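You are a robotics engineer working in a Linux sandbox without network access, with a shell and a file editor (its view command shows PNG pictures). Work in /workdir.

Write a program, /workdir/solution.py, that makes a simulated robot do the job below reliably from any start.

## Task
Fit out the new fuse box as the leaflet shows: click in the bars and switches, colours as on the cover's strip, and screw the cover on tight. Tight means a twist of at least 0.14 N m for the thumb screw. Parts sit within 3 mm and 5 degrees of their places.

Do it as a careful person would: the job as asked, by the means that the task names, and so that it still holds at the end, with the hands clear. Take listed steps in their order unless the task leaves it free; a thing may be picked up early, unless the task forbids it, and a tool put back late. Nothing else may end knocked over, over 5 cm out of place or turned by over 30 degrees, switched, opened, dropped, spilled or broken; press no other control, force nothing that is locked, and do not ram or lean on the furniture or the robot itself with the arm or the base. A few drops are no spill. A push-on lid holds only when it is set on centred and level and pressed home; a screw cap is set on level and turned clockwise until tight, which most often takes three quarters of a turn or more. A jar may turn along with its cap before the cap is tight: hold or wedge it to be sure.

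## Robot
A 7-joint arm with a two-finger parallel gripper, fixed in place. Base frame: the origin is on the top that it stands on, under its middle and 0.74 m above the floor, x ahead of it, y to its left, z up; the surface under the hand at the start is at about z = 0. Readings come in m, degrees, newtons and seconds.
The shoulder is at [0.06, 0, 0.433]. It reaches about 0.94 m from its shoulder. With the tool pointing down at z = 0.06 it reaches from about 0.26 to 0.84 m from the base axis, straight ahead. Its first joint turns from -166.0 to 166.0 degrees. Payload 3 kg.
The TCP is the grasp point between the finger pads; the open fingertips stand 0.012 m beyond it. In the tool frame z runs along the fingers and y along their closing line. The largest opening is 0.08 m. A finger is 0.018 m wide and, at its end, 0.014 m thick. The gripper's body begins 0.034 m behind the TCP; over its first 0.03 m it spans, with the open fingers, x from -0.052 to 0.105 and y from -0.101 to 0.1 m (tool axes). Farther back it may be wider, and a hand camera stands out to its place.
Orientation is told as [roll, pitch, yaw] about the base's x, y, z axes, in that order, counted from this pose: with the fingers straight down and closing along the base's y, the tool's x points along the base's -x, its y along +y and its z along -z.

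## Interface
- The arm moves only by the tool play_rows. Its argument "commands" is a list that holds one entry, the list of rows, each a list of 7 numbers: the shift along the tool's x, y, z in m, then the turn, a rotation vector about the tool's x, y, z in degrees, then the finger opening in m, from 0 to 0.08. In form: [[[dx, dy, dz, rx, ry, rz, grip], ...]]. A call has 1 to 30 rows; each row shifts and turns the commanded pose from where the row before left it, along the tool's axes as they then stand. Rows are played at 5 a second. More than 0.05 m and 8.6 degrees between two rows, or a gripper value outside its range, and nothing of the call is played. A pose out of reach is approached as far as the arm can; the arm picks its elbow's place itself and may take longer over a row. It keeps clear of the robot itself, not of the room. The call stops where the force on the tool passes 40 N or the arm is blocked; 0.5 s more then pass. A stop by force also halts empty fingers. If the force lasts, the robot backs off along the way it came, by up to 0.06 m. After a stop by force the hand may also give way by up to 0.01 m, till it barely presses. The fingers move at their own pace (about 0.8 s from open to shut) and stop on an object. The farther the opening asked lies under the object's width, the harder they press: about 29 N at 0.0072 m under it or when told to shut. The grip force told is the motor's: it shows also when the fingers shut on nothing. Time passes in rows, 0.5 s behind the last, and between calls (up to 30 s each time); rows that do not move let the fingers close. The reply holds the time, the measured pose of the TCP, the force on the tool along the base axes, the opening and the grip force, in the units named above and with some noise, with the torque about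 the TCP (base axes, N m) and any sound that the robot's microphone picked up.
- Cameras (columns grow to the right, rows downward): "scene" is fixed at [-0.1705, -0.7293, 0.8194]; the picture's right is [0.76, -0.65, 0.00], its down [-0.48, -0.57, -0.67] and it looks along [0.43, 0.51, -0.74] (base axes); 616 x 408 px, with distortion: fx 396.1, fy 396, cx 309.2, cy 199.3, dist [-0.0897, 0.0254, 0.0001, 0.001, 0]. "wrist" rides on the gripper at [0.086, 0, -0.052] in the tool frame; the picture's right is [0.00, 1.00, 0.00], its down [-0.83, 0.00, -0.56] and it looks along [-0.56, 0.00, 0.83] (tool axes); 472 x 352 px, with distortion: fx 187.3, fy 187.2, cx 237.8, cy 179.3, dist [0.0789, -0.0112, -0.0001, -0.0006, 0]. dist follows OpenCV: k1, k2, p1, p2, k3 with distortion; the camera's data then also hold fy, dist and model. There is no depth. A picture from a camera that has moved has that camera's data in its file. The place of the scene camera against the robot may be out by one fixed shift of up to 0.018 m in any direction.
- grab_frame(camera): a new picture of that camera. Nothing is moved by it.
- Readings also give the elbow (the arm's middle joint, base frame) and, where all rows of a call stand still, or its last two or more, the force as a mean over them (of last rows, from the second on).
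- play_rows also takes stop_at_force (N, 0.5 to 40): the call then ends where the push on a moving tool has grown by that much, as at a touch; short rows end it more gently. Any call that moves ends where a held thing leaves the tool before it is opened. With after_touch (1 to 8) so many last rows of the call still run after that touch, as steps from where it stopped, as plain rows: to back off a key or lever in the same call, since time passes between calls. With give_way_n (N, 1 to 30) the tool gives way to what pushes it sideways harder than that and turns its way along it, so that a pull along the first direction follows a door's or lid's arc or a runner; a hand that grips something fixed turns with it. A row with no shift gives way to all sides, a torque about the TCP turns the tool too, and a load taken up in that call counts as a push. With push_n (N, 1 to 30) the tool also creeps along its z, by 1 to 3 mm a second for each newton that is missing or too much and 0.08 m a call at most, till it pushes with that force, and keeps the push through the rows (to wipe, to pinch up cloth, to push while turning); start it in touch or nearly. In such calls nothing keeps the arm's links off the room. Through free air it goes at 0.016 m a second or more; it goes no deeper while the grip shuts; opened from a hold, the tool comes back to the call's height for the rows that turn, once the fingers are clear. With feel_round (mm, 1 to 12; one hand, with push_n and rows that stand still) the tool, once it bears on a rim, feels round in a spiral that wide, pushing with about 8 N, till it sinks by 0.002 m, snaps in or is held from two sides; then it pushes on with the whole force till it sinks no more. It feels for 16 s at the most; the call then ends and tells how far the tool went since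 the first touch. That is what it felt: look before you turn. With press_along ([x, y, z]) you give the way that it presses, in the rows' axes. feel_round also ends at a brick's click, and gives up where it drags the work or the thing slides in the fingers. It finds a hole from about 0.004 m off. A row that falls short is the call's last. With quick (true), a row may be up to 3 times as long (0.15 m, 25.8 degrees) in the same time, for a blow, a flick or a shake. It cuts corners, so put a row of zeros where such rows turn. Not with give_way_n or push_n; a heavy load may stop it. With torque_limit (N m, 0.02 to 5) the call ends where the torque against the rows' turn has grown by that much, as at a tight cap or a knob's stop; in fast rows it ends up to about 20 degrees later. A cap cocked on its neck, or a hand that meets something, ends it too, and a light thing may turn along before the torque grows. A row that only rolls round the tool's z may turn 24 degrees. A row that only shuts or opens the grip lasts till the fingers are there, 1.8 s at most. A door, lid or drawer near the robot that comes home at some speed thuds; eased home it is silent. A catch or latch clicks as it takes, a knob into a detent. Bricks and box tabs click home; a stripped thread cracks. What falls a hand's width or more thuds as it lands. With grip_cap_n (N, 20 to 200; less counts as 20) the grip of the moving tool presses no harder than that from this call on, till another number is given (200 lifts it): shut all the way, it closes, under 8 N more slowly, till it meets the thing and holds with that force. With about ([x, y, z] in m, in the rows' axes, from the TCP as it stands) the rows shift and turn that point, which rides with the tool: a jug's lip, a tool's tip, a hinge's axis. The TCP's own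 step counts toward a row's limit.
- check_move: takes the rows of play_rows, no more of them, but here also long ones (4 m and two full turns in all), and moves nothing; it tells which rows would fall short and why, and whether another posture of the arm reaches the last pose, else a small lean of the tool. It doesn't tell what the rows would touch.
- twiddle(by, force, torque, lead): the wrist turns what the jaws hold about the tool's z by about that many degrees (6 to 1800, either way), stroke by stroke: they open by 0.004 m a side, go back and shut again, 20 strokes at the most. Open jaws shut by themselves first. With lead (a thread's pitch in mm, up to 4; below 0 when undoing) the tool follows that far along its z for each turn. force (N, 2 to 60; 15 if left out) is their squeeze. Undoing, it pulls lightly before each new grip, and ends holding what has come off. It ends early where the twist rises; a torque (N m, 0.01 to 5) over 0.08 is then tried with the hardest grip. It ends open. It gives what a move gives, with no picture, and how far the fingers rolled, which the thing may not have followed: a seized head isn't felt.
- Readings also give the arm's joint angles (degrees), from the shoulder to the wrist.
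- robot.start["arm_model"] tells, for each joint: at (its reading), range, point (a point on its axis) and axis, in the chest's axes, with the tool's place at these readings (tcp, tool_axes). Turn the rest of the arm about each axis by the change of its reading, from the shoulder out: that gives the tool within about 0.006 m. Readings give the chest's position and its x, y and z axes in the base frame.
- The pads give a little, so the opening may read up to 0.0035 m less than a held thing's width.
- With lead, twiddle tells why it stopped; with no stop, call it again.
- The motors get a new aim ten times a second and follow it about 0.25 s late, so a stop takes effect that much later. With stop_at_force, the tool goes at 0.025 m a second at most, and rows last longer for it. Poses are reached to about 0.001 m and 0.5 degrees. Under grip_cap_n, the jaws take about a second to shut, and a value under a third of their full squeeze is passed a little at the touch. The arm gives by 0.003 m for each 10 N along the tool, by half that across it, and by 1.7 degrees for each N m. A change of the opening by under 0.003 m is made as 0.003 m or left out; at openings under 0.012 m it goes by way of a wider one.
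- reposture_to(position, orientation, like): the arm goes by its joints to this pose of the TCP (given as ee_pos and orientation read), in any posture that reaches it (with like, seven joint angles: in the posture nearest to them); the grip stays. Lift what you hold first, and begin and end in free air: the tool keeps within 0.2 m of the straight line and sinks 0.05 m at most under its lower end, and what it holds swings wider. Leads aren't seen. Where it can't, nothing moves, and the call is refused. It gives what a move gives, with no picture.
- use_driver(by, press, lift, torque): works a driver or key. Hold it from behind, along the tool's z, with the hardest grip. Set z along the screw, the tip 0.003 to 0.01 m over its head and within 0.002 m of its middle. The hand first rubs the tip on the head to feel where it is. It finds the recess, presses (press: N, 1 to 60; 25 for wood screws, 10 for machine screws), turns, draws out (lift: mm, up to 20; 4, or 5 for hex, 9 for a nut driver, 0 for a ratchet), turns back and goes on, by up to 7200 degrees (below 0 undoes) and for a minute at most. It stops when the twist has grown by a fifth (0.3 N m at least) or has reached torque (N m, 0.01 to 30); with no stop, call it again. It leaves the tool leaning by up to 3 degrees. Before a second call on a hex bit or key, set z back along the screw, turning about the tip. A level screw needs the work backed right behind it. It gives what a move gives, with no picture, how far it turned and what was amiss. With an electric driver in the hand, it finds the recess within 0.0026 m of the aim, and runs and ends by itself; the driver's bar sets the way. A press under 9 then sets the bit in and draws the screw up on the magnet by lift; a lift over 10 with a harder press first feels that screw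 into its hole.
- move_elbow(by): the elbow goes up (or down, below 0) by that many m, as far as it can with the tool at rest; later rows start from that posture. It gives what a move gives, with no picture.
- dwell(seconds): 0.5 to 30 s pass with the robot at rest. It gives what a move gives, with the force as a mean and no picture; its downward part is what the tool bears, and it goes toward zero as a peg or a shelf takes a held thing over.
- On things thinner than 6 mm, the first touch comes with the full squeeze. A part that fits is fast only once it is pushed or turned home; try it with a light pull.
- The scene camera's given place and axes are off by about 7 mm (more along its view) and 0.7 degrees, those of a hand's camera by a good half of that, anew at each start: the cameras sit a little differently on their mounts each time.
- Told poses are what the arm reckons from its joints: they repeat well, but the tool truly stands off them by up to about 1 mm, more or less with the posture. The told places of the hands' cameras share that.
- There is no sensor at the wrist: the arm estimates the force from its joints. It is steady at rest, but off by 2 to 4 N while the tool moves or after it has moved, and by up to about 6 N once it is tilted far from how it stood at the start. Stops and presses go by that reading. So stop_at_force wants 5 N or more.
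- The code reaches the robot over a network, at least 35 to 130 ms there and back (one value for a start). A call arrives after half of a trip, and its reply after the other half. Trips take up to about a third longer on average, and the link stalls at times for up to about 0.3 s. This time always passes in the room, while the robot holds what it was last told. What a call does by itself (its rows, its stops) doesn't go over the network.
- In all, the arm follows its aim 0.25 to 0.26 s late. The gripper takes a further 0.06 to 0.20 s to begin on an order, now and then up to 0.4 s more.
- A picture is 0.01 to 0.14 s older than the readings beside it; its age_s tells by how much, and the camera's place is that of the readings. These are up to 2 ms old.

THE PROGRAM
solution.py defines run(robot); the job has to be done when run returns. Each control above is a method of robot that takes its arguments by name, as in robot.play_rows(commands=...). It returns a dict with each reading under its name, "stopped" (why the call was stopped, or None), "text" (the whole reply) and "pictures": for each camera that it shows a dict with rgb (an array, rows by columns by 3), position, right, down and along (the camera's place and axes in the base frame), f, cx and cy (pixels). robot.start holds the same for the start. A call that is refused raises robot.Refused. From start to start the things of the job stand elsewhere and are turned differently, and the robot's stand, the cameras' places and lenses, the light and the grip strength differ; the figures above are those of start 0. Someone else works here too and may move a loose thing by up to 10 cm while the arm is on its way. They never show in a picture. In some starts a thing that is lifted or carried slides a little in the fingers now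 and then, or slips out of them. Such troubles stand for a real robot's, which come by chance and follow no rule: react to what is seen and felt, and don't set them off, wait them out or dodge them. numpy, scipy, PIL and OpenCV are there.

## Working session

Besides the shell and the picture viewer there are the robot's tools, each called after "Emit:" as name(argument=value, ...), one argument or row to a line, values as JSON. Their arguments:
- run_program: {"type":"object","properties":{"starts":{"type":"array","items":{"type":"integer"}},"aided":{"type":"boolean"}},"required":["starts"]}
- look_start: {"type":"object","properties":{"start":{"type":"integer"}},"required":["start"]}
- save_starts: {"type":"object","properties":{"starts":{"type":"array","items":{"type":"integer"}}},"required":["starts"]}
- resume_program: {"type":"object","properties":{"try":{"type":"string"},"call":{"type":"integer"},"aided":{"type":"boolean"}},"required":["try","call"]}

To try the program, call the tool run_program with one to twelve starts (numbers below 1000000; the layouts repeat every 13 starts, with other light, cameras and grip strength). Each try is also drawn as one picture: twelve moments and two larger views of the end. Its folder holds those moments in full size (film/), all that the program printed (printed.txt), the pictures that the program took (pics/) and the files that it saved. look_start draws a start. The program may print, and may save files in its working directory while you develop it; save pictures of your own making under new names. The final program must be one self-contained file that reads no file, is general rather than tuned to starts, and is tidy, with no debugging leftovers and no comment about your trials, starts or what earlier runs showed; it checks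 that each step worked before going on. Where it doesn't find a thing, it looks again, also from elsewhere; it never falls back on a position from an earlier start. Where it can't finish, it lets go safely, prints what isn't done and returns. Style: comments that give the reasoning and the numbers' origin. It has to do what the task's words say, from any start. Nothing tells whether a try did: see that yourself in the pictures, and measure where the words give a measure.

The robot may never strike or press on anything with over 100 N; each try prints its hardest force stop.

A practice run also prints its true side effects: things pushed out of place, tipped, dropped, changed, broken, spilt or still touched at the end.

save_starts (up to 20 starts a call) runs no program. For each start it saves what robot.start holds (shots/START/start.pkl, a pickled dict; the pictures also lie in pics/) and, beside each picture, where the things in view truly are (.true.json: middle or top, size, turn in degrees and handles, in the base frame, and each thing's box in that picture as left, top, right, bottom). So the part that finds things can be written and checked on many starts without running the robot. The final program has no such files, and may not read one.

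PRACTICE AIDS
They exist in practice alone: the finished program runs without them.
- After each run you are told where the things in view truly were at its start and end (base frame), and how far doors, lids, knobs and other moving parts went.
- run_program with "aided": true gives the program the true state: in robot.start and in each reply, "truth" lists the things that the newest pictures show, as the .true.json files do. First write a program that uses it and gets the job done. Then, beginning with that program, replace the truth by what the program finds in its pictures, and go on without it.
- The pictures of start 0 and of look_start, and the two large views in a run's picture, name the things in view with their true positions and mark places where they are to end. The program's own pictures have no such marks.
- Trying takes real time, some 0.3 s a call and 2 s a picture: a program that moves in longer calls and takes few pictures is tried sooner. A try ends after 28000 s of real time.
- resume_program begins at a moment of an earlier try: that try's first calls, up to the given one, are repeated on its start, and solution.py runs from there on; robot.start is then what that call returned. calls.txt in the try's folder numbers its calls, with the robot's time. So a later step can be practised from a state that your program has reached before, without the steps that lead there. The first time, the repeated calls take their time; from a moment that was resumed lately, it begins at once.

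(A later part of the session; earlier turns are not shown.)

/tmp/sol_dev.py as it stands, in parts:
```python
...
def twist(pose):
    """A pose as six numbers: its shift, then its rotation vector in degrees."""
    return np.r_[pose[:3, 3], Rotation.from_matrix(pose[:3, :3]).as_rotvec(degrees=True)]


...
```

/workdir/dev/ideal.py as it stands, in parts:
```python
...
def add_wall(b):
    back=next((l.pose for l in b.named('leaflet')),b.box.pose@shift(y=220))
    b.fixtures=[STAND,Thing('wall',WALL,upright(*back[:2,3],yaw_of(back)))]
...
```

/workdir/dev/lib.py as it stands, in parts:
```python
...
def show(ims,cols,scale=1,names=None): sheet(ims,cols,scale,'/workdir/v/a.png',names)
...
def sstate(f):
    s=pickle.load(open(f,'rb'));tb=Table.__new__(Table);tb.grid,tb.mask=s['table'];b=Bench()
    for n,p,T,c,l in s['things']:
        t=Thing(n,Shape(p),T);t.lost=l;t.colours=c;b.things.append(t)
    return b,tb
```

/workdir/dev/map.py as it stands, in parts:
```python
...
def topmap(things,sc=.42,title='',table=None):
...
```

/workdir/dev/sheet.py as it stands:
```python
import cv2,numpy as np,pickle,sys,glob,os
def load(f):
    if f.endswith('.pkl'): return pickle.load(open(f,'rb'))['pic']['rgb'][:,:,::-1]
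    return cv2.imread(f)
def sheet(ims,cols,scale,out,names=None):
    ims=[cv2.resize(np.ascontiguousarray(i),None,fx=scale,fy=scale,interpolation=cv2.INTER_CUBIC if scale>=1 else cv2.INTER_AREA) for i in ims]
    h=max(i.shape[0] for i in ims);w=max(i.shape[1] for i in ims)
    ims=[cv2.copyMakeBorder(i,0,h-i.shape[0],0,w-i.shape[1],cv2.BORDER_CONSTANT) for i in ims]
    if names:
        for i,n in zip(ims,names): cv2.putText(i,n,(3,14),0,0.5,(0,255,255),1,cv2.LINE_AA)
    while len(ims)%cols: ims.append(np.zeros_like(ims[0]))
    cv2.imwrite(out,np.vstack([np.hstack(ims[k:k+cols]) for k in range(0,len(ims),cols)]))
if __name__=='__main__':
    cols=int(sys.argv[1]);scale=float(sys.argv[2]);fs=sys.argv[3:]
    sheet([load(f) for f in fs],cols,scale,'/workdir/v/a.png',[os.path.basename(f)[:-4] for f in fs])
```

View /workdir/runs/031_start51/film.png

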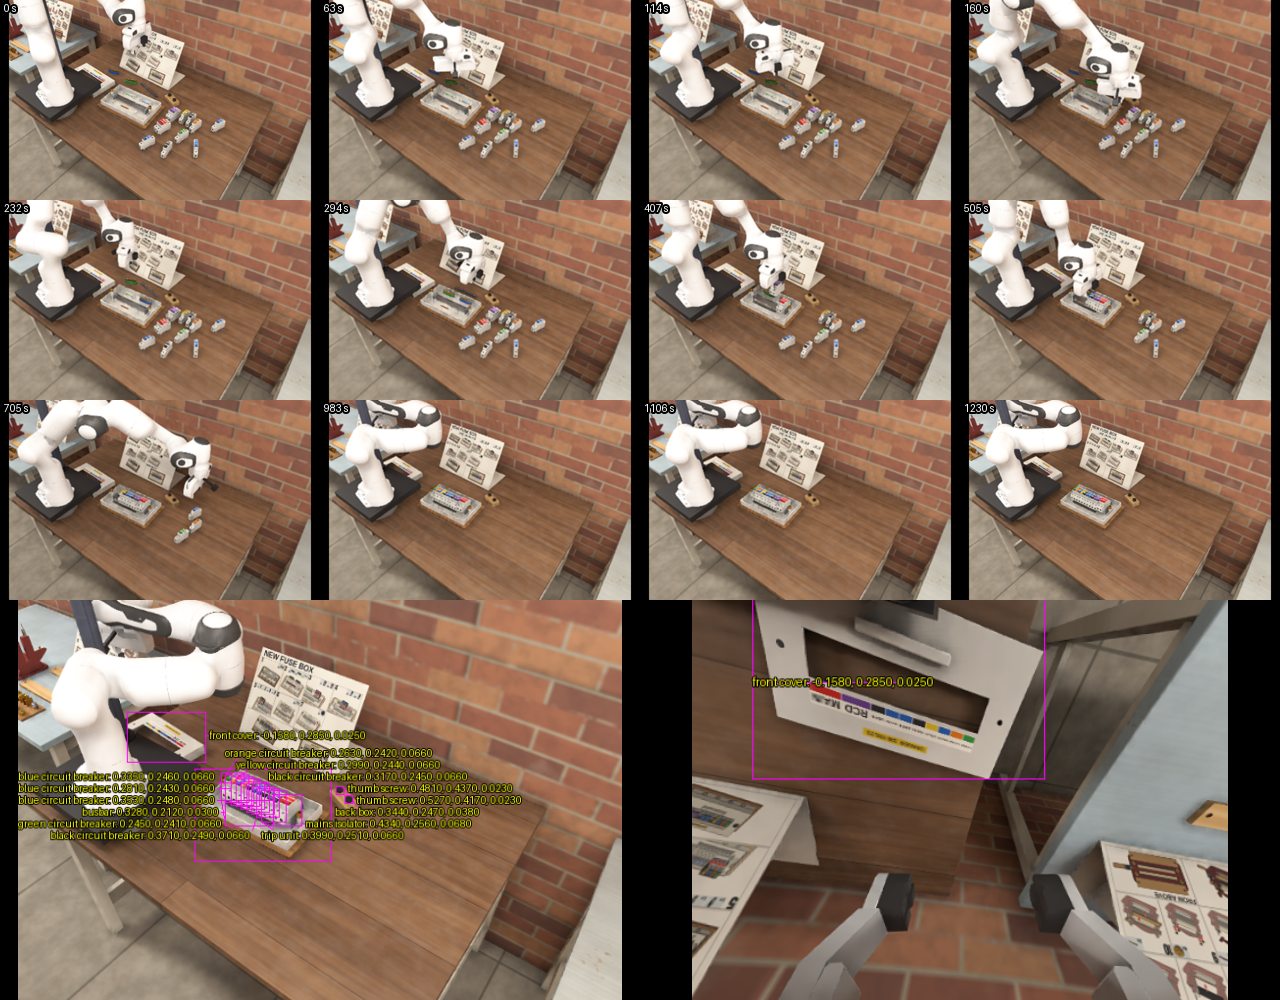

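```bash
cd /workdir; for r in 027_start38 031_start50 025_start37; do echo $r; dev/lg $r 200 | grep -A14 "fit_cover" | grep -v "refresh\|hold" | head -16; done; cat dev/t41.py | head -30; cat dev/map.py | head -40; cat dev/lib.py
```

```text
027_start38
031_start50
 542 fit_cover
 542 grasp cover@[-19.1 280.2 0 0 0 -7.6] 
 542 NO REACH
 542 make_way cover@[-19.1 280.2 0 0 0 -7.6] [338.7 250.7 45.3 0 0 5.1]
 542 shift_cover cover@[-19.1 280.2 0 0 0 -7.6] [338.7 250.7 45.3 0 0 5.1] [] [stand@[0 0 0 0 0 0.],wall@[344.8 527.4 0 0 0 -5 ],box@[338.7 250.6 0.3 0 0 5.1]] []
 542 drag cover@[-19.1 280.2 0 0 0 -7.6] [-100.4 154.6 0 ]
 542 grasp cover@[-19.1 280.2 0 0 0 -7.6] 
 546 untwist [48.2, 47.8, 63.7, 139.3, -53.2, 46.3, -106.9] -> [75.7, 25.1, 40.9, 143.0, -15.6, 31.5, -132.6]
 547 untwist [75.7, 25.1, 40.9, 143.0, -15.6, 31.5, -132.6] -> [107.5, 18.8, 13.3, 143.1, 9.4, 31.1, -150.4]
 552 > {'saf': 9} [-145.3 308.9 33.3] F [0.9, 0.8, -1.1] w 54.6 
 553 shut 40.9
 553 grip [-129 11.8 33.3 -12 -11.4 -89.2] w 40.9 q [107.4, 37.1, 12.0, 145.0, 8.8, 10.6, -153.7]
 555 > {'saf': 30} [-246.3 462.6 32.8] F [-0.6, 0.7, -0.1] w 40.9 
 558 find_again cover@[-119.9 433.3 -0.6 -0.2 0.1 -7.7]
--
 564 fit_cover
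025_start37
 581 fit_cover
 581 grasp cover@[-19.4 281.2 0 0 0 -7.7] 
 581 NO REACH
 581 make_way cover@[-19.4 281.2 0 0 0 -7.7] [338.8 250 45.1 -0.1 0 5 ]
 581 shift_cover cover@[-19.4 281.2 0 0 0 -7.7] [338.8 250 45.1 -0.1 0 5 ] [] [stand@[0 0 0 0 0 0.],box@[338.8 250 0.1 -0.1 0 5 ],leaflet@[344.3 527.4 0 60 -2.7 -4.7]] []
 581 drag cover@[-19.4 281.2 0 0 0 -7.7] [-100.2 154.8 0 ]
 581 grasp cover@[-19.4 281.2 0 0 0 -7.7] 
 587 > {'saf': 9} [-145.8 310 28.3] F [-1.7, 2.9, 1.1] w 54.6 
 588 grip [-128.6 12.1 28.3 -7.8 -7.8 -89.7] w 41.3 q [84.7, 43.7, 22.2, 141.2, -59.8, 13.6, -100.0]
 589 > {'saf': 30} [-245.5 465.6 27.9] F [-1.5, 1.6, 0.3] w 41.3 
 591 find_again cover@[-119.9 436.6 -1.5 0 0.5 -7.6]
 595 found cover@[-119.2 436.7 0 0 0 -7.6]
 596 fit_cover
 596 grasp cover@[-119.2 436.7 0 0 0 -7.6] 
 597 CHECK would fall short: row 18 (row 18: the arm would meet the robot's body; short by 0.046 m and 0.0 degrees; another posture of the arm reaches the last pose)
 598 CHECK would fall short: row 18 (row 18: the arm would meet the robot's body; short by 0.046 m and 0.0 degrees; another posture of the arm reaches the last pose)
from ideal import *
ims=[]
for a in sys.argv[1:]:
    seed,*k=a.split(',');run,b,tb,t,seat=case(int(seed),k or None)
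    im=topmap([STAND]+b.things,1.2,'',None);c=((800-t.middle[1])*1.2,(950-t.middle[0])*1.2)
    im=cv2.getRectSubPix(im,(400,330),(float(c[0]),float(c[1])));cv2.circle(im,(200,165),45,(0,0,255),1);cv2.putText(im,a,(3,14),0,.5,(0,255,255));ims.append(im)
show(ims,4)
import lib;from lib import *
def topmap(things,sc=.42,title='',table=None):
    W=int(1100*sc);H=int(1500*sc)
    im=np.full((W,H,3),90,np.uint8)
    def px(p): return np.c_[(800-p[:,1])*sc,(950-p[:,0])*sc]
    if table is not None:
        for q in px(table.grid[table.mask>0]): cv2.circle(im,(int(q[0]),int(q[1])),2,(50,70,110),-1)
    items=[(carry(t.pose,c),t,p[3]) for t in things for c,p in zip(t.shape.corners,t.shape.prisms)]
    for pts,t,tone in sorted(items,key=lambda i:i[0][:,2].max()):
        if tone=='paint' and hasattr(t,'colour'): tone=t.colour
        h=cv2.convexHull(np.round(px(pts)*8).astype(np.int32));cv2.fillConvexPoly(im,h,tuple(int(255*c) for c in TONES[tone][::-1]),cv2.LINE_AA,3)
    for r in (220,785): cv2.circle(im,(int(800*sc),int(890*sc)),int(r*sc),(0,255,255),1,cv2.LINE_AA)
    cv2.putText(im,title,(3,14),0,0.5,(0,255,255),1,cv2.LINE_AA)
    return im
if __name__=='__main__':
    show([topmap([STAND]+truth(n),.33,str(n)) for n in (0,1,2,3,4,5,6,7,8,9,10,11)],3)
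"""offline helpers: exec the sources, load saved photos and truth"""
import glob,pickle,json,sys,time,os
_src=''.join(open(f).read() for f in sorted(glob.glob('/workdir/src/[a-z]_*.py')))
open('/tmp/sol_dev.py','w').write(_src)
exec(compile(_src,'/tmp/sol_dev.py','exec'))
np.set_printoptions(precision=2,suppress=True,linewidth=170)
MOUNT=np.eye(4);MOUNT[:3,:3]=Rotation.from_matrix(np.array([[0,1,0],[-.827,0,-.5622],[-.5622,0,.827]]).T).as_matrix();MOUNT[:3,3]=86.5,0,-52
def load(files,eye=None):
    out=[]
    for f in files:
        d=pickle.load(open(f,'rb'))
        if 'pose' not in d:
            d['pose']=shift(*np.array(d['ee'])*1000);d['pose'][:3,:3]=Rotation.from_euler('xyz',d['ori'],degrees=True).as_matrix();d['pose']=d['pose']@FINGERS_DOWN;d['width']*=1000
        if eye is None: eye=Eye(inverse(d['pose'])@camera_pose(d['pic']))
        p=Photo(d['pic'],eye,d['pose'][:3,3],d['width']);p.name=f.split('/')[-1][:-4];p.d=d;out.append(p)
    return out
def truth(n):
    out=[]
    for t in json.load(open(f'/workdir/shots/{n%13}/pics/000_scene.true.json'))['things']:
        T=upright(t['centre'][0]*1000,t['centre'][1]*1000,t['yaw']);nm=t['name']
        if nm=='back box': out.append(Thing('box',box_shape(),T))
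        elif nm=='front cover': out.append(Thing('cover',cover_shape(),T))
        elif nm=='busbar': out.append(Thing(nm,busbar_shape(),T))
        elif nm.endswith(' bar'): out.append(Thing(nm,bar_shape(BAR_SEATS[nm][3]),T))
        elif nm=='thumb screw':
            if not any(o.name==RACK for o in out): out+= [Thing(RACK,rack_shape(),T@shift(25)),Thing(SCREW,screw_shape(),T@shift(0,0,8)),Thing(SCREW,screw_shape(),T@shift(50,0,8))]
        elif nm=='screw rack': pass
        else:
            c={'mains':'red','trip':'purple'}.get(nm.split()[0],nm.split()[0])
            out.append(MODELS[WIDE if c in('red','purple') else NARROW].at(T));out[-1].colour=c
    return out
def draw(photo,things,sc=3,crop=None,at=None,others=()):
    im=cv2.resize(np.ascontiguousarray((photo.image[:,:,::-1]*215).clip(0,255).astype(np.uint8)),None,fx=sc,fy=sc,interpolation=cv2.INTER_CUBIC)
    for t in things:
        o=Outline(photo,t,[x for x in (*things,*others) if x is not t],spacing=2)
        if not len(o.points): continue
        o.match(2);uv=photo.project(carry(t.pose,o.points))
        for q,s,f,off in zip((uv+.5)*sc-.5,o.strong,o.found,o.offsets):
            cv2.circle(im,(int(q[0]*8),int(q[1]*8)),7,((0,255,0) if f and abs(off)<1 else (0,0,255)) if s else (255,200,0),-1,cv2.LINE_AA,3)
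    if crop:
        c=photo.project(things[0].middle if at is None else np.array(at,float))*sc; im=cv2.getRectSubPix(im,(crop,crop) if np.isscalar(crop) else crop,(float(c[0]),float(c[1])))
    return im
from sheet import sheet
def show(ims,cols,scale=1,names=None): sheet(ims,cols,scale,'/workdir/v/a.png',names)
def pv(T): return np.r_[T[:3,3],yaw_of(T)].round(2)
def edge_report(thing,photos,others=(),least=12,thr=.25):
    sh=thing.shape;eid=np.cumsum(np.r_[0,np.diff(sh.ranks)!=1]);key={tuple(p.round(3))+tuple(t.round(2)):e for p,t,e in zip(sh.points,sh.tangents,eid)}
    rows={};bias=[]
    for ph in photos:
        o=Outline(ph,thing,others,spacing=2)
        if not len(o.points): continue
        o.match(3);m,a,_=o.equations()
        for i in np.nonzero(o.weights>.15)[0]:
            rows.setdefault(key[tuple(o.points[i].round(3))+tuple(o.tangents[i].round(2))],[]).append((*a[i,:3],m[i],o.strong[i]))
            if o.strong[i]: bias.append(m[i]*np.sign(o.change[i].sum()))
    print('bias toward dark px',np.median(bias).round(3))
    for e,r in rows.items():
        r=np.array(r)
        if len(r)<least: continue
        d=np.zeros(3)
        for _ in range(8):
            w=1/(1+((r[:,3]+r[:,:3]@d)/.3)**2);d=-np.linalg.solve(r[:,:3].T@(r[:,:3]*w[:,None])+np.eye(3)*.3,r[:,:3].T@(w*r[:,3]))
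        P=sh.points[eid==e]
        if np.linalg.norm(d)>thr: print(P.mean(0),'t',sh.tangents[eid==e][0].round(0),'n',len(r),'S' if r[:,4].mean()>.5 else '-','move',d,'fit',w.mean().round(2))
def state(f):
    """photo + bench as the program had them when it took that photo"""
    d=pickle.load(open(f,'rb'));s=d['state'];eye=Eye(s['mount']);eye.fix=s['fix'];eye.calibrated=True
    ph=load([f],eye)[0];b=Bench()
    for n,p,T,c,l in s['things']:
        t=Thing(n,Shape(p),T);t.lost=l;b.things.append(t)
    b.held=None if s['held'] is None else b.things[s['held']];b.grip=s['hold'] and Grip(*s['hold'])
    return ph,b
def shapefit(build,par,obs,sig=1.0,radii=(4,3,3,2,2,2)):
    """obs: [thing, photos, others, slack(6, own axes)]; par: dict"""
    names=list(par);p0=np.array([par[k] for k in names],float);p=p0.copy();n=len(p);homes=[o[0].pose for o in obs];st=np.zeros((len(obs),6))
    for rad in radii:
        sh=build(**dict(zip(names,p)));D=[]
        for k in range(n):
            q=p.copy();q[k]+=1e-4;s2=build(**dict(zip(names,q)))
            if len(s2.points)!=len(sh.points): q[k]-=2e-4;s2=build(**dict(zip(names,q)))
            D.append((s2.points-sh.points)/(q[k]-p[k]))
        D=np.stack(D,-1);key={tuple(a.round(4))+tuple(t.round(2)):i for i,(a,t) in enumerate(zip(sh.points,sh.tangents))}
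        rows=[];W=[];M=[];hit=[]
        for j,(t,phs,oth,slack) in enumerate(obs):
            t.shape=sh;h=[]
            for ph in phs:
                o=Outline(ph,t,oth,spacing=2)
                if not len(o.points): continue
                o.match(rad);m,a,_=o.equations();idx=[key[tuple(a_.round(4))+tuple(t_.round(2))] for a_,t_ in zip(o.points,o.tangents)]
                R=np.zeros((len(m),n+6*len(obs)));R[:,:n]=np.einsum('ij,ijk->ik',a[:,:3],D[idx]);R[:,n+6*j:n+6*j+6]=a
                rows.append(R);W.append(o.weights);M.append(m);h+=list((o.found&(abs(o.offsets)<1))[o.strong])
            hit.append(np.mean(h) if h else 0)
        R=np.concatenate(rows);W=np.concatenate(W);M=np.concatenate(M);K=np.r_[np.full(n,1/sig**2),np.concatenate([1/np.array(o[3],float)**2 for o in obs])];x0=np.r_[p-p0,st.ravel()];d=np.zeros(len(K))
        for _ in range(5):
            w=W/(1+((M+R@d)/max(.4,rad/4))**2);A=R.T@(R*w[:,None])+np.diag(K);d=-np.linalg.solve(A,R.T@(w*M)+K*x0)
        p+=d[:n];st+=d[n:].reshape(-1,6)
        for o,hm,s in zip(obs,homes,st): o[0].pose=hm@untwist(s)
    sd=np.sqrt(np.diag(np.linalg.inv(A)));shapefit.p=p
    print(' '.join(f'{k}={v:.2f}({s:.2f})' for k,v,s in zip(names,p,sd)));print('hit',np.round(hit,2));return st
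def sstate(f):
    s=pickle.load(open(f,'rb'));tb=Table.__new__(Table);tb.grid,tb.mask=s['table'];b=Bench()
    for n,p,T,c,l in s['things']:
        t=Thing(n,Shape(p),T);t.lost=l;t.colours=c;b.things.append(t)
    return b,tb
```

```bash
cd /workdir; dev/lg 031_start51 200 | head -40 | cut -c1-160; dev/lg 031_start51 250 | awk '$1>=491 && $1<=509' | cut -c1-220| head -20; cd dev; cat > t52.py <<'EOF'
from ideal import *
ims=[]
for r,k in (('031_start51',16),('031_start50',16)):
    b,tb=sstate(f'/workdir/runs/{r}/s{k:02d}.pkl');add_wall(b)
    im=topmap(b.things+b.fixtures[:1],.6,r,tb);ims.append(im)
    print([ (t.name,twist(t.pose).round()) for t in b.things])
show(ims,2)
EOF
sed -i 's/W=int(1100\*sc);H=int(1500\*sc)/W=int(1500*sc);H=int(1400*sc)/' map.py; python t52.py; ls ../runs/031_start51/pics | head -30
```

```text
 0 === step 0 clock 0.0 cpu 0
 1 survey
 21 untwist [-2.7, -1.0, -67.0, 130.5, -0.8, 74.7, 0.7] -> [-2.7, -1.0, -67.0, 130.5, -0.8, 74.7, 0.7]
 23 untwist [58.1, -15.3, -19.4, 149.2, -7.4, 45.3, -86.3] -> [41.2, -14.4, -2.3, 149.3, -1.1, 45.0, -91.0]
 41 refresh breaker True [(0.92, 13), (1.0, 5)] moved [-0.5 -0.6 0 0 0 -178.8]
 44 untwist [10.4, 46.0, 18.4, 83.6, -16.5, 53.3, -36.9] -> [23.8, 44.2, 1.2, 84.2, -1.1, 51.4, -45.3]
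 50 untwist [61.4, 14.6, 32.5, 130.6, -12.9, 37.7, -37.1] -> [90.8, 12.3, 3.4, 130.8, -0.8, 36.9, -45.8]
 61 untwist [50.8, 34.1, -24.5, 99.9, 17.8, 50.2, -56.9] -> [27.6, 31.5, 1.8, 100.2, -1.3, 48.8, -45.2]
 64 complete [box,cover,screw rack] [,,]
 74 fix [-4.2 -1.4 -0.4 0 -0.2 -0.1] cpu 121
 74 box@[344.4 247.7 0 0 0 3.7] 
 74 cover@[-30.9 272.8 0 0 0.1 -5.4] 
 74 leaflet@[220.6 498.2 0 60 -0.8 -1.4] 
 74 wide switch@[586.2 318.6 0 0 0 -9.6] purple
 74 breaker@[818.7 390.5 0 0 0 -18.9] blue
 74 busbar@[335.7 425.9 0 0 0 -14.6] 
 74 breaker@[590.3 86.6 0 0 0 -18.4] blue
 74 breaker@[703.2 219.2 0 0 0 -13.3] green
 74 breaker@[690.2 109.5 0 0 0 6.8] black
 74 wide switch@[589.1 214.5 0 0 0 -15.9] red
 74 neutral bar@[31.4 426.4 0 0 0 9.5] 
 74 screw rack@[503 427.6 0 0 0 156.4] 
 74 breaker@[796.6 195.9 0 0 0 31.6] blue
 74 earth bar@[197.9 415.3 0 0 0 18.8] 
 74 breaker@[724.3 318.8 0 0 0 -8.6] orange
 74 breaker@[644.4 340.5 0 0 0 -3 ] yellow
 74 breaker@[684.1 341.2 0 0 0 0.5] black
 74 thumb screw@[525.9 417.6 8 0 0 156.4] 
 74 thumb screw@[480.1 437.6 8 0 0 156.4] 
 74 === step 1 clock 159.9 cpu 121
 75 read_cover
 78 untwist [77.0, 7.3, 27.4, 152.6, -9.6, 21.3, 6.8] -> [99.9, 6.5, 5.9, 152.7, -1.7, 21.1, 0.9]
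 84 untwist [85.6, 11.0, 16.6, 152.1, -10.7, 17.5, -84.0] -> [100.2, 10.5, 3.7, 152.3, -2.5, 17.2, -89.7]
 87 ['green', 'orange', 'blue', 'yellow', 'black', 'blue', 'blue', 'black', 'purple', 'red']
 87 === step 2 clock 180.4 cpu 121
 88 place_box
 88 merit 10 box@[344.4 247.7 0 0 0 3.7]
 88 === step 3 clock 181.5 cpu 121
 89 fit_bar neutral bar
 89 grasp neutral bar@[31.4 426.4 0 0 0 9.5] 
 491 === step 16 clock 828.1 cpu 196
 492 fit_cover
 492 grasp cover@[-30.4 272.6 0 0 0.1 -5.3] 
 492 NO REACH
 492 make_way cover@[-30.4 272.6 0 0 0.1 -5.3] [344.1 247.9 45.5 0 0.1 3.7]
 492 shift_cover cover@[-30.4 272.6 0 0 0.1 -5.3] [344.1 247.9 45.5 0 0.1 3.7] [] [stand@[0 0 0 0 0 0.],wall@[220.6 498.2 0 0 0 -1.5],box@[344 248 0.5 0 0.1 3.7]] []
 492 drag cover@[-30.4 272.6 0 0 0.1 -5.3] [-159.3 14.9 0 ]
 492 grasp cover@[-30.4 272.6 0 0 0.1 -5.3] 
 496 untwist [50.6, 50.2, 63.9, 137.2, -48.3, 49.7, -110.9] -> [75.1, 27.7, 43.4, 140.4, -13.1, 36.9, -135.2]
 497 untwist [75.1, 27.7, 43.4, 140.4, -13.1, 36.9, -135.2] -> [105.9, 20.3, 16.3, 140.4, 11.1, 36.6, -152.5]
 498 untwist [105.9, 20.3, 16.3, 140.4, 11.1, 36.6, -152.5] -> [111.4, 19.9, 11.3, 140.3, 14.3, 37.0, -154.8]
 501 refresh box None [(0.0, 0), (0.0, 0), (0.0, 0), (0.0, 0), (0.0, 0)] moved [0 0 0 0 0 0.]
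 503 > {'saf': 9} [-158.7 296 31.1] F [-0.2, 0.1, 0.0] w 54.7 
 504 shut 41.0
 504 grip [-129.7 10.3 30.8 -16.1 -15.5 -89 ] w 41.0 q [109.4, 37.7, 12.3, 142.5, 15.1, 17.2, -159.5]
 506 > {'saf': 30} [-287.1 307.6 30.9] F [0.9, 0.4, 0.3] w 41.0 STOP the force on the tool passed its limit at 40 N (the readings are from after the stop); the 
 509 find_again cover@[-159.2 285.5 -1.5 0.4 0.6 -5.3]
[('box', array([344., 248.,   1.,   0.,   0.,   4.])), ('cover', array([-30., 273.,   0.,  -0.,   0.,  -5.])), ('leaflet', array([221., 498.,   0.,  60.,  -1.,  -1.])), ('screw rack', array([503., 428.,  -0.,   0.,  -0., 157.])), ('thumb screw', array([526., 418.,   8.,   0.,  -0., 157.])), ('thumb screw', array([479., 438.,   8.,   0.,  -0., 156.]))]
[('box', array([339., 251.,   0.,  -0.,  -0.,   5.])), ('cover', array([-19., 280.,  -0.,  -0.,  -0.,  -8.])), ('leaflet', array([345., 527.,   0.,  60.,  -3.,  -5.])), ('screw rack', array([560., 450.,  -0.,   0.,   0.,   1.])), ('thumb screw', array([538., 450.,   8.,   0.,  -0.,   2.])), ('thumb screw', array([585., 450.,   8.,   0.,   0.,   2.]))]
000_scene.json
000_scene.png
000_wrist.json
000_wrist.png
003_wrist.json
003_wrist.png
006_wrist.json
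006_wrist.png
008_wrist.json
008_wrist.png
010_wrist.json
010_wrist.png
013_wrist.json
013_wrist.png
015_wrist.json
015_wrist.png
017_wrist.json
017_wrist.png
019_wrist.json
019_wrist.png
022_wrist.json
022_wrist.png
031_wrist.json
031_wrist.png
037_wrist.json
037_wrist.png
043_wrist.json
043_wrist.png
050_wrist.json
050_wrist.png
```

View /workdir/v/a.png

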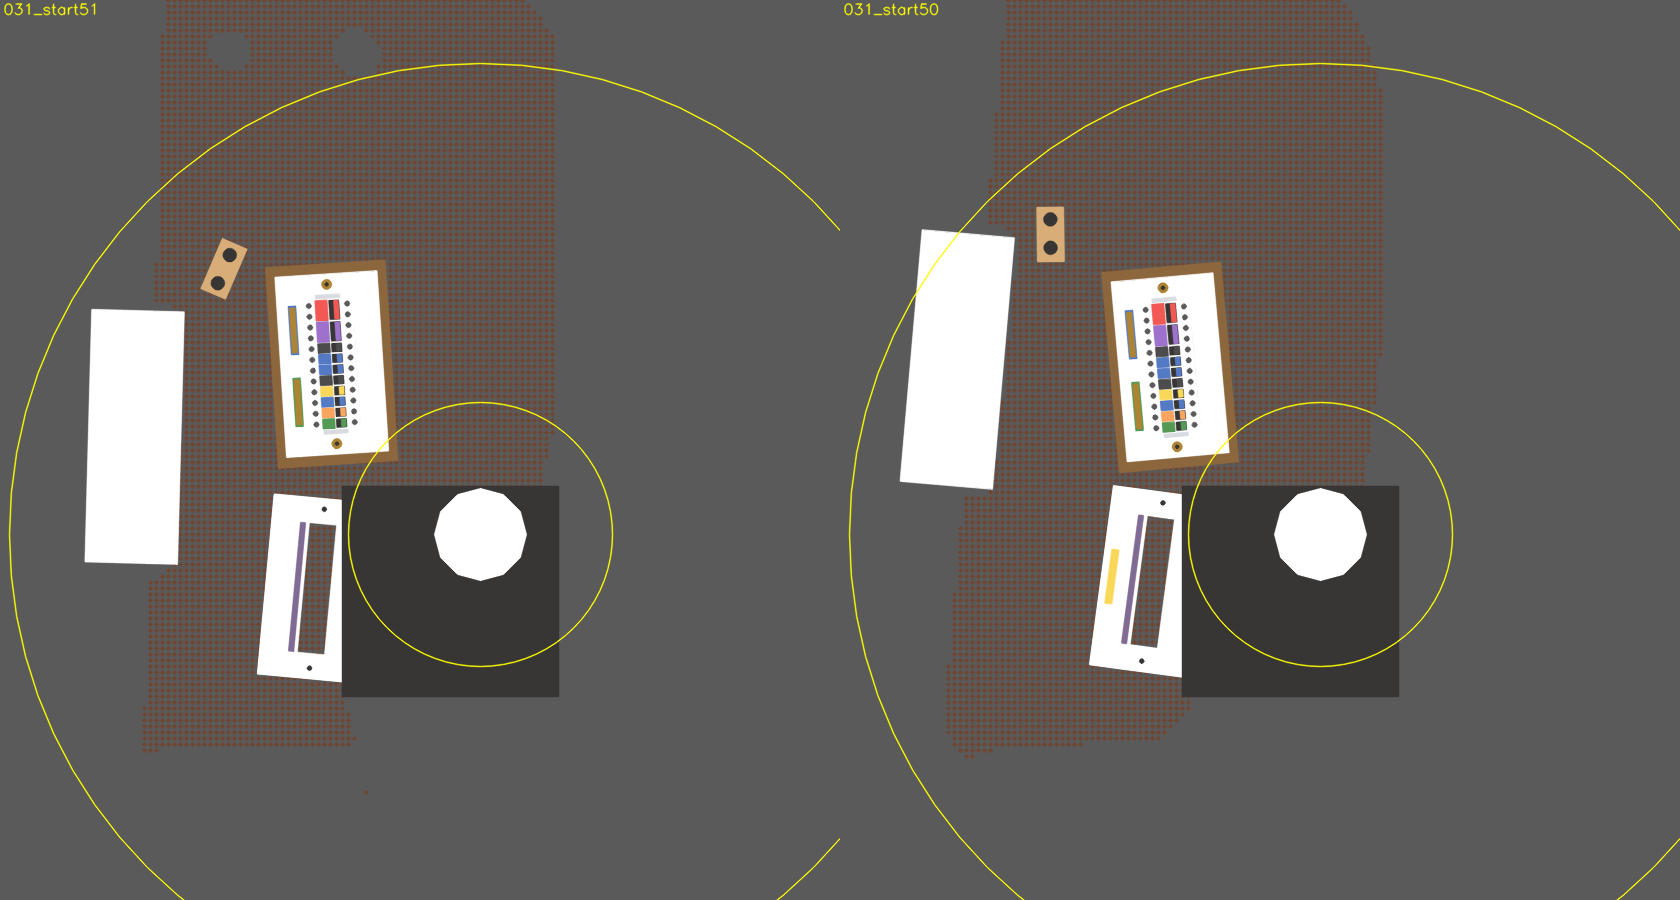

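```bash
cd /workdir; grep -l "set_aside cover" runs/*/log.txt; ls -d runs/*start12 runs/*start25 runs/*start38; dev/lh 031_start54 150 262 190 | head -70
```

```text
runs/022_start15/log.txt
runs/024_start15/log.txt
runs/025_start29/log.txt
runs/027_start42/log.txt
runs/031_start51/log.txt
runs/031_start55/log.txt
runs/015_start12
runs/017_start12
runs/018_start12
runs/019_start12
runs/020_start12
runs/021_start25
runs/022_start25
runs/027_start38
 152 NO CLICK [-15 -35 18 0 0 0]
 152 bring [-18 -34 17 0 0 0 ] 0 8
 155 hold True 0.83 [-1 0 22 0 -0 -179]
 157 > {'saf': 9} [528 252 48] F [0, -0, -0] w 1 
 158 hold True 0.58 [-1 0 22 0 -0 -179]
 160 > {'push_n': 8, 'feel_round': 2} [528 251 44] F [1, -3, 10] w 1  | the tool went since the first touch: [-0.0017, -0.0011, 0.0001]
 164 NO CLICK [-17 -35 22 0 -0 0]
 164 bring [-18 -34 17 0 0 0 ] 0 8
 167 hold True 0.83 [-0 0 22 0 0 179]
 169 > {'saf': 9} [528 251 48] F [0, 0, 1] w 1 
 170 hold True 0.65 [-0 0 22 0 0 179]
 173 > {'push_n': 8, 'feel_round': 2} [529 254 44] F [-2, -3, 11] w 1  | the tool went since the first touch: [-0.0003, 0.0026, -0.0002]
 177 NO CLICK [-20 -36 22 0 -0 0]
 177 TROUBLE the busbar does not click in
 178 put_down busbar@[498 344 0 0 0 -139]
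 183 hold True 0.86 [-0 0 22 0 0 179]
 185 > {'saf': 9} [498 346 24] F [0, -0, 1] w 1 STOP touch
 187 fit_bar busbar
 192 > {'saf': 9} [498 346 29] F [0, 1, 0] w 4 
 193 shut 1.1
 193 grip [-0 -0 29 0 -0 -180 ] w 1 q [33, 47, 3, 116, -8, 15, 4]
 193 bring [-18 -34 17 0 0 0 ] 0 8
 198 hold True 0.83 [-0 0 29 0 -0 -179]
 200 > {'saf': 9} [528 249 54] F [0, -0, -0] w 1 
 201 hold True 0.68 [-1 0 27 0 -0 -180 ]
 207 > {'push_n': 8, 'feel_round': 2} [529 252 45] F [-1, -1, 8] w 1  | the tool went since the first touch: [0.0002, 0.001, -0.0037]
 211 NO CLICK [-19 -34 17 0 0 1]
 211 bring [-18 -34 17 0 0 0 ] 0 8
 214 hold True 0.78 [-0 0 22 0 -0 -179]
 216 > {'saf': 9} [528 251 48] F [0, 0, 0] w 1 
 217 hold True 0 [-1 0 24 8 0 179]
 223 > {'push_n': 8, 'feel_round': 2} [527 250 45] F [-1, -4, 10] w 1  | the tool went since the first touch: [-0.0009, -0.0009, -0.0025]
 227 NO CLICK [-17 -35 21 -0 -0 -0]
 227 bring [-18 -34 17 0 0 0 ] 0 8
 230 hold True 0.68 [-1 0 24 8 0 179]
 232 > {'saf': 9} [528 250 49] F [-0, -0, -0] w 1 
 233 hold True 0.51 [-3 0 24 8 0 179]
 239 > {'push_n': 8, 'feel_round': 2} [529 251 45] F [0, 0, 0] w 1 STOP the force on the tool passed its limit at 40 N (the readings are from after the stop); the c 
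 243 NO CLICK [-17 -34 20 0 -0 -0]
 243 TROUBLE the busbar does not click in
 244 put_down busbar@[496 339 0 0 0 -140]
 249 hold True 0.67 [-4 0 24 -8 -0 -179]
 251 > {'saf': 9} [501 343 25] F [-1, -0, 8] w 1 
 253 fit_bar busbar
 258 > {'saf': 9} [497 340 28] F [-0, 0, 1] w 4 
 259 shut 1.1
 259 grip [0 -0 28 -0 0 -179] w 1 q [32, 47, 3, 117, -11, 14, 6]
 259 bring [-18 -34 17 0 0 0 ] 0 8
```

View /workdir/runs/031_start54/film.png

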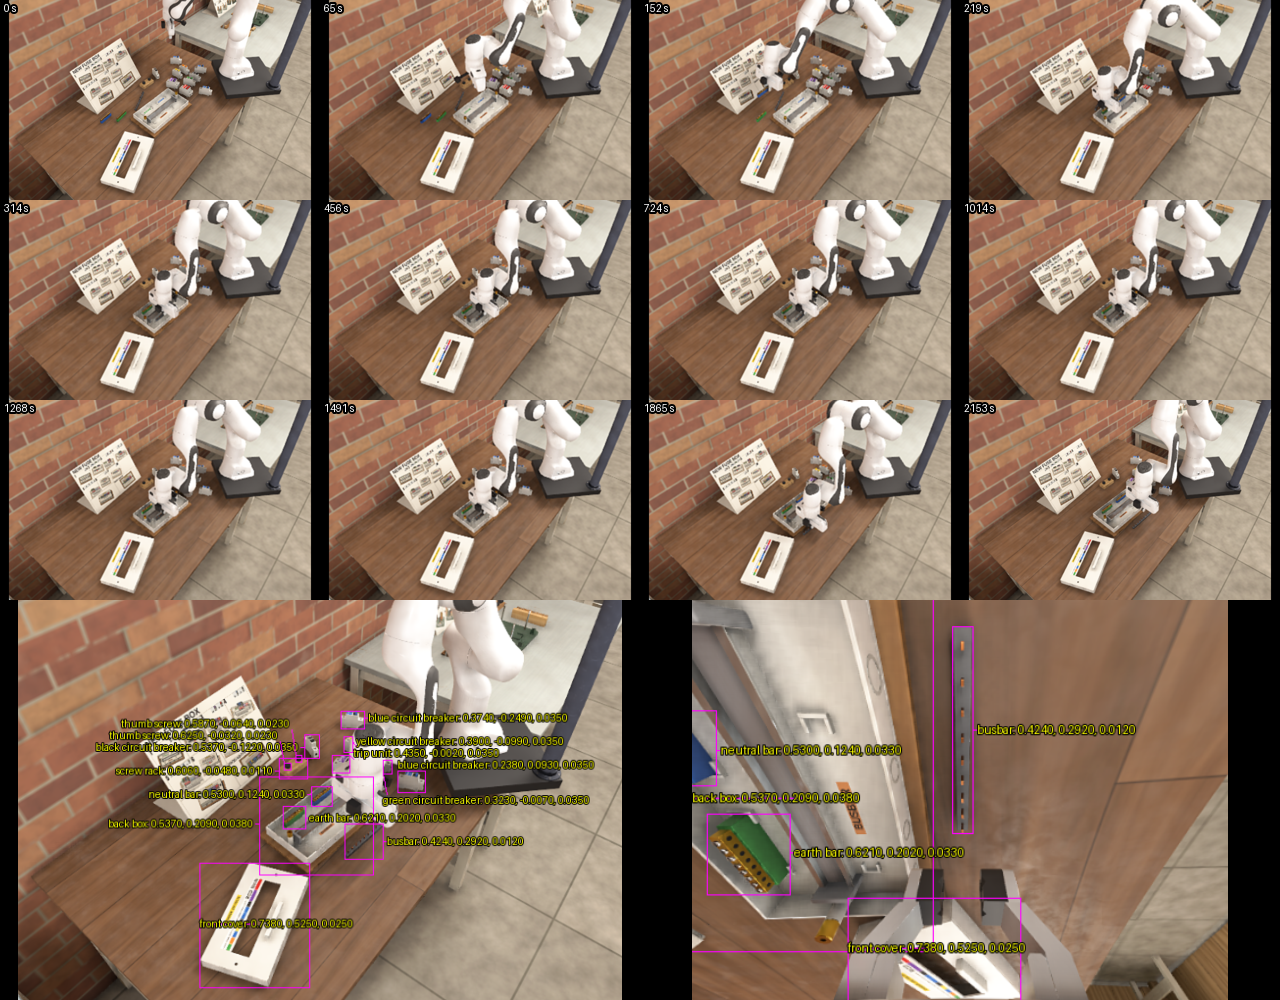

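```bash
cd /workdir; dev/lg 031_start54 230 | awk '$1>=128 && $1<=153 || $1>=192 && $1<=211' | cut -c1-230; dev/lg 031_start54 230 | grep "NO CLICK" | awk '{print $4,$5,$6,$9}' | tr '\n' ';'; cat dev/mov.py
```

```text
 131 refresh box True [(0.76, 401), (0.69, 397), (0.71, 403), (0.66, 405), (0.64, 426)] moved [0.2 -0.4 0 0 0 0 ]
 133 > {'saf': 9} [668.9 122.7 28.9] F [-0.1, 0.2, 0.3] w 18.1 
 134 shut 1.1
 134 grip [0 -0.2 28.7 0 -0.2 -179.9] w 1.1 q [5.9, 53.8, 4.9, 102.6, -9.6, 24.1, -51.4]
 134 bring [-18 -34 17.5 0 0 0 ] 0 8
 139 hold True [0.85, 0.84, 0.84, 0.81, 0.86, 0.85] [-0.7 0.5 28.7 0 -0.2 -179.9]
 139 refresh box True [(0.93, 387)] moved [0 0.6 0 0 0 0 ]
 141 > {'saf': 9} [528.4 252.1 54.3] F [0.0, 0.5, 1.6] w 1.1 
 142 hold True [0.61, 0.63, 0.48, 0.59, 0.66] [-1.4 0.4 26.7 0 -0.2 -180 ]
 142 refresh box True [(0.64, 291), (0.5, 288), (0.51, 299), (0.48, 293), (0.49, 323)] moved [-0.2 0 0 0 0 -0.4]
 147 push_home [8,18,26]
 148 > {'push_n': 8, 'feel_round': 2} [527.8 251.3 45.5] F [1.0, 0.3, 6.4] w 1.1 orientation: [0.1, -0.3, 41.8] | ft_torque: [-0.19, 0.25, 0.09] | the tool went since the first touch: [-0.0011, -0.0009, -0.0033]
 149 > {'push_n': 18} [527.8 251.3 45.5] F [-2.0, -3.0, 17.3] w 1.1 
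 150 > {'push_n': 26} [527.8 251.4 44.9] F [-4.9, -4.4, 25.1] w 1.1 
 151 > {'push_n': 30} [527.8 251.5 44.9] F [-6.7, -5.4, 30.1] w 1.1 
 152 > {'push_n': 2} [526.2 251.4 44.8] F [0.9, 0.5, 1.0] w 1.1 
 152 NO CLICK [-15.3 -35.1 18 0 0.1 0.8]
 152 bring [-18 -34 17.5 0 0 0 ] 0 8
 192 > {'saf': 9} [498.5 346.4 29.4] F [0.4, 1.1, 0.6] w 4.3 
 193 shut 1.1
 193 grip [-0.2 -0.1 29.1 0 -0.2 -180 ] w 1.1 q [33.8, 47.9, 3.3, 116.7, -8.7, 15.6, 4.4]
 193 bring [-18 -34 17.5 0 0 0 ] 0 8
 198 hold True [0.83, 0.86, 0.78, 0.84, 0.87, 0.86] [-0.3 0.5 29.1 0 -0.2 -179.9]
 198 refresh box True [(0.92, 387)] moved [-0.1 -0.1 0 0 0 0.1]
 200 > {'saf': 9} [528.3 249.6 54.6] F [0.6, -0.4, -0.4] w 1.1 
 201 hold True [0.68, 0.64, 0.49, 0.66, 0.63] [-1.1 0.4 27 0 -0.2 -180 ]
 201 refresh box True [(0.72, 295), (0.62, 291), (0.65, 284), (0.57, 294), (0.54, 322)] moved [0.1 -0.2 0 0 0 -0.3]
 206 push_home [8,18,26]
 207 > {'push_n': 8, 'feel_round': 2} [529.2 252.5 45.3] F [-1.1, -1.9, 8.2] w 1.1 orientation: [0.0, -0.2, 42.0] | ft_torque: [0.05, 0.01, -0.08] | the tool went since the first touch: [0.0002, 0.001, -0.0037]
 208 > {'push_n': 18} [529.7 252.7 45.2] F [-5.4, -2.9, 18.1] w 1.1 
 209 > {'push_n': 26} [529.7 252.6 44.5] F [-8.2, -4.9, 25.4] w 1.1 
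 210 > {'push_n': 30} [529.8 252.6 44.5] F [-9.3, -5.5, 27.9] w 1.1 
 211 > {'push_n': 2} [529.4 252.5 45 ] F [-1.0, -0.5, 0.1] w 1.1 
 211 NO CLICK [-19.9 -34.9 17.8 0 0 1.2]
 211 bring [-18 -34 17.5 0 0 0 ] 0 8
[-15.3 -35.1 18 0.8];[-17 -35.5 22.2 0.1];[-20 -36.7 22.2 0.7];[-19.9 -34.9 17.8 1.2];[-17.4 -35.9 21.1 -0.8];[-17.9 -34.3 20.7 -0.1];[-19.1 -34 16.9 0.2];[-15.5 -32.5 21.3 -0.2];[-16.5 -36 21.2 0.1];[-15.1 -32.6 23.3 -0.2];[-16.9 -36.6 23.5 0.1];[-15.4 -32.5 23.1 0;[-16 -36 21.9 0.2];[-15.3 -32.2 21.7 -0.4];[-17.1 -35.9 21.8 0;[-17 -33.6 15.6 -0.3];[-16.9 -36.3 21.5 0.2];[-15.9 -32.3 21.2 -0.2];[-19.5 -33.1 15.5 0.5];[-14.8 -32.3 21.8 -0.2];[-17.4 -37.3 24.4 0;[-15.9 -32.7 19.2 -0.4];[-16 -32.4 21.5 0;[-17 -36.2 21.8 0;[-15.8 -32.1 22.3 -0.3];[-18.5 -34.1 22.4 0.1];[-16.8 -35.8 22.3 -0.1];[-15 -32.1 22 -0.2];[-15.6 -31.9 22.2 0.2];[-15.9 -31.7 22.3 -0.1];[-16.6 -32.1 19.3 0;[-15.5 -32 21.9 -0.4];[-19 -34.2 19.6 -0.1];[-17.3 -36.8 19.9 0.2];[-14.8 -32.6 19.8 0;[-17.3 -36.4 20.1 0;[-18.6 -33.3 15.7 0.8];[-16.9 -35.8 21.3 0.1];[-18.7 -32.7 20.8 -0.2];[-19.2 -34.7 16.3 1;[-15.4 -32.5 21.4 0.1];[-16.4 -32.8 21.1 -0.2];"""mov.py RUN:call[r] ... overlays from several runs"""
from lib import *
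ims=[];nm=[]
for a in sys.argv[1:]:
    r,c=a.split(':');run=glob.glob(f'/workdir/runs/{r if "_" in r else "029_start"+r}')[0];raw=c.endswith('r');c=int(c.rstrip('r'))
    f=min(glob.glob(run+'/p[0-9]*.pkl'),key=lambda f:abs(int(f[-8:-4])-c));ph,b=state(f)
    th=[t for t in b.things if not t.lost and t.name!='leaflet' and ph.inside(ph.project(carry(t.pose,t.shape.points[::20]))).any()]
    ims.append(draw(ph,[] if raw else th,sc=2 if len(sys.argv)<4 else 1.25));nm.append(r[-2:]+':'+f[-8:-4])
show(ims,2 if len(ims)<5 else 3,1,nm)
```

```bash
cd /workdir/dev; python mov.py 031_start54:139r 031_start54:142r 031_start54:139 031_start54:142
```

```text
(no output)
```

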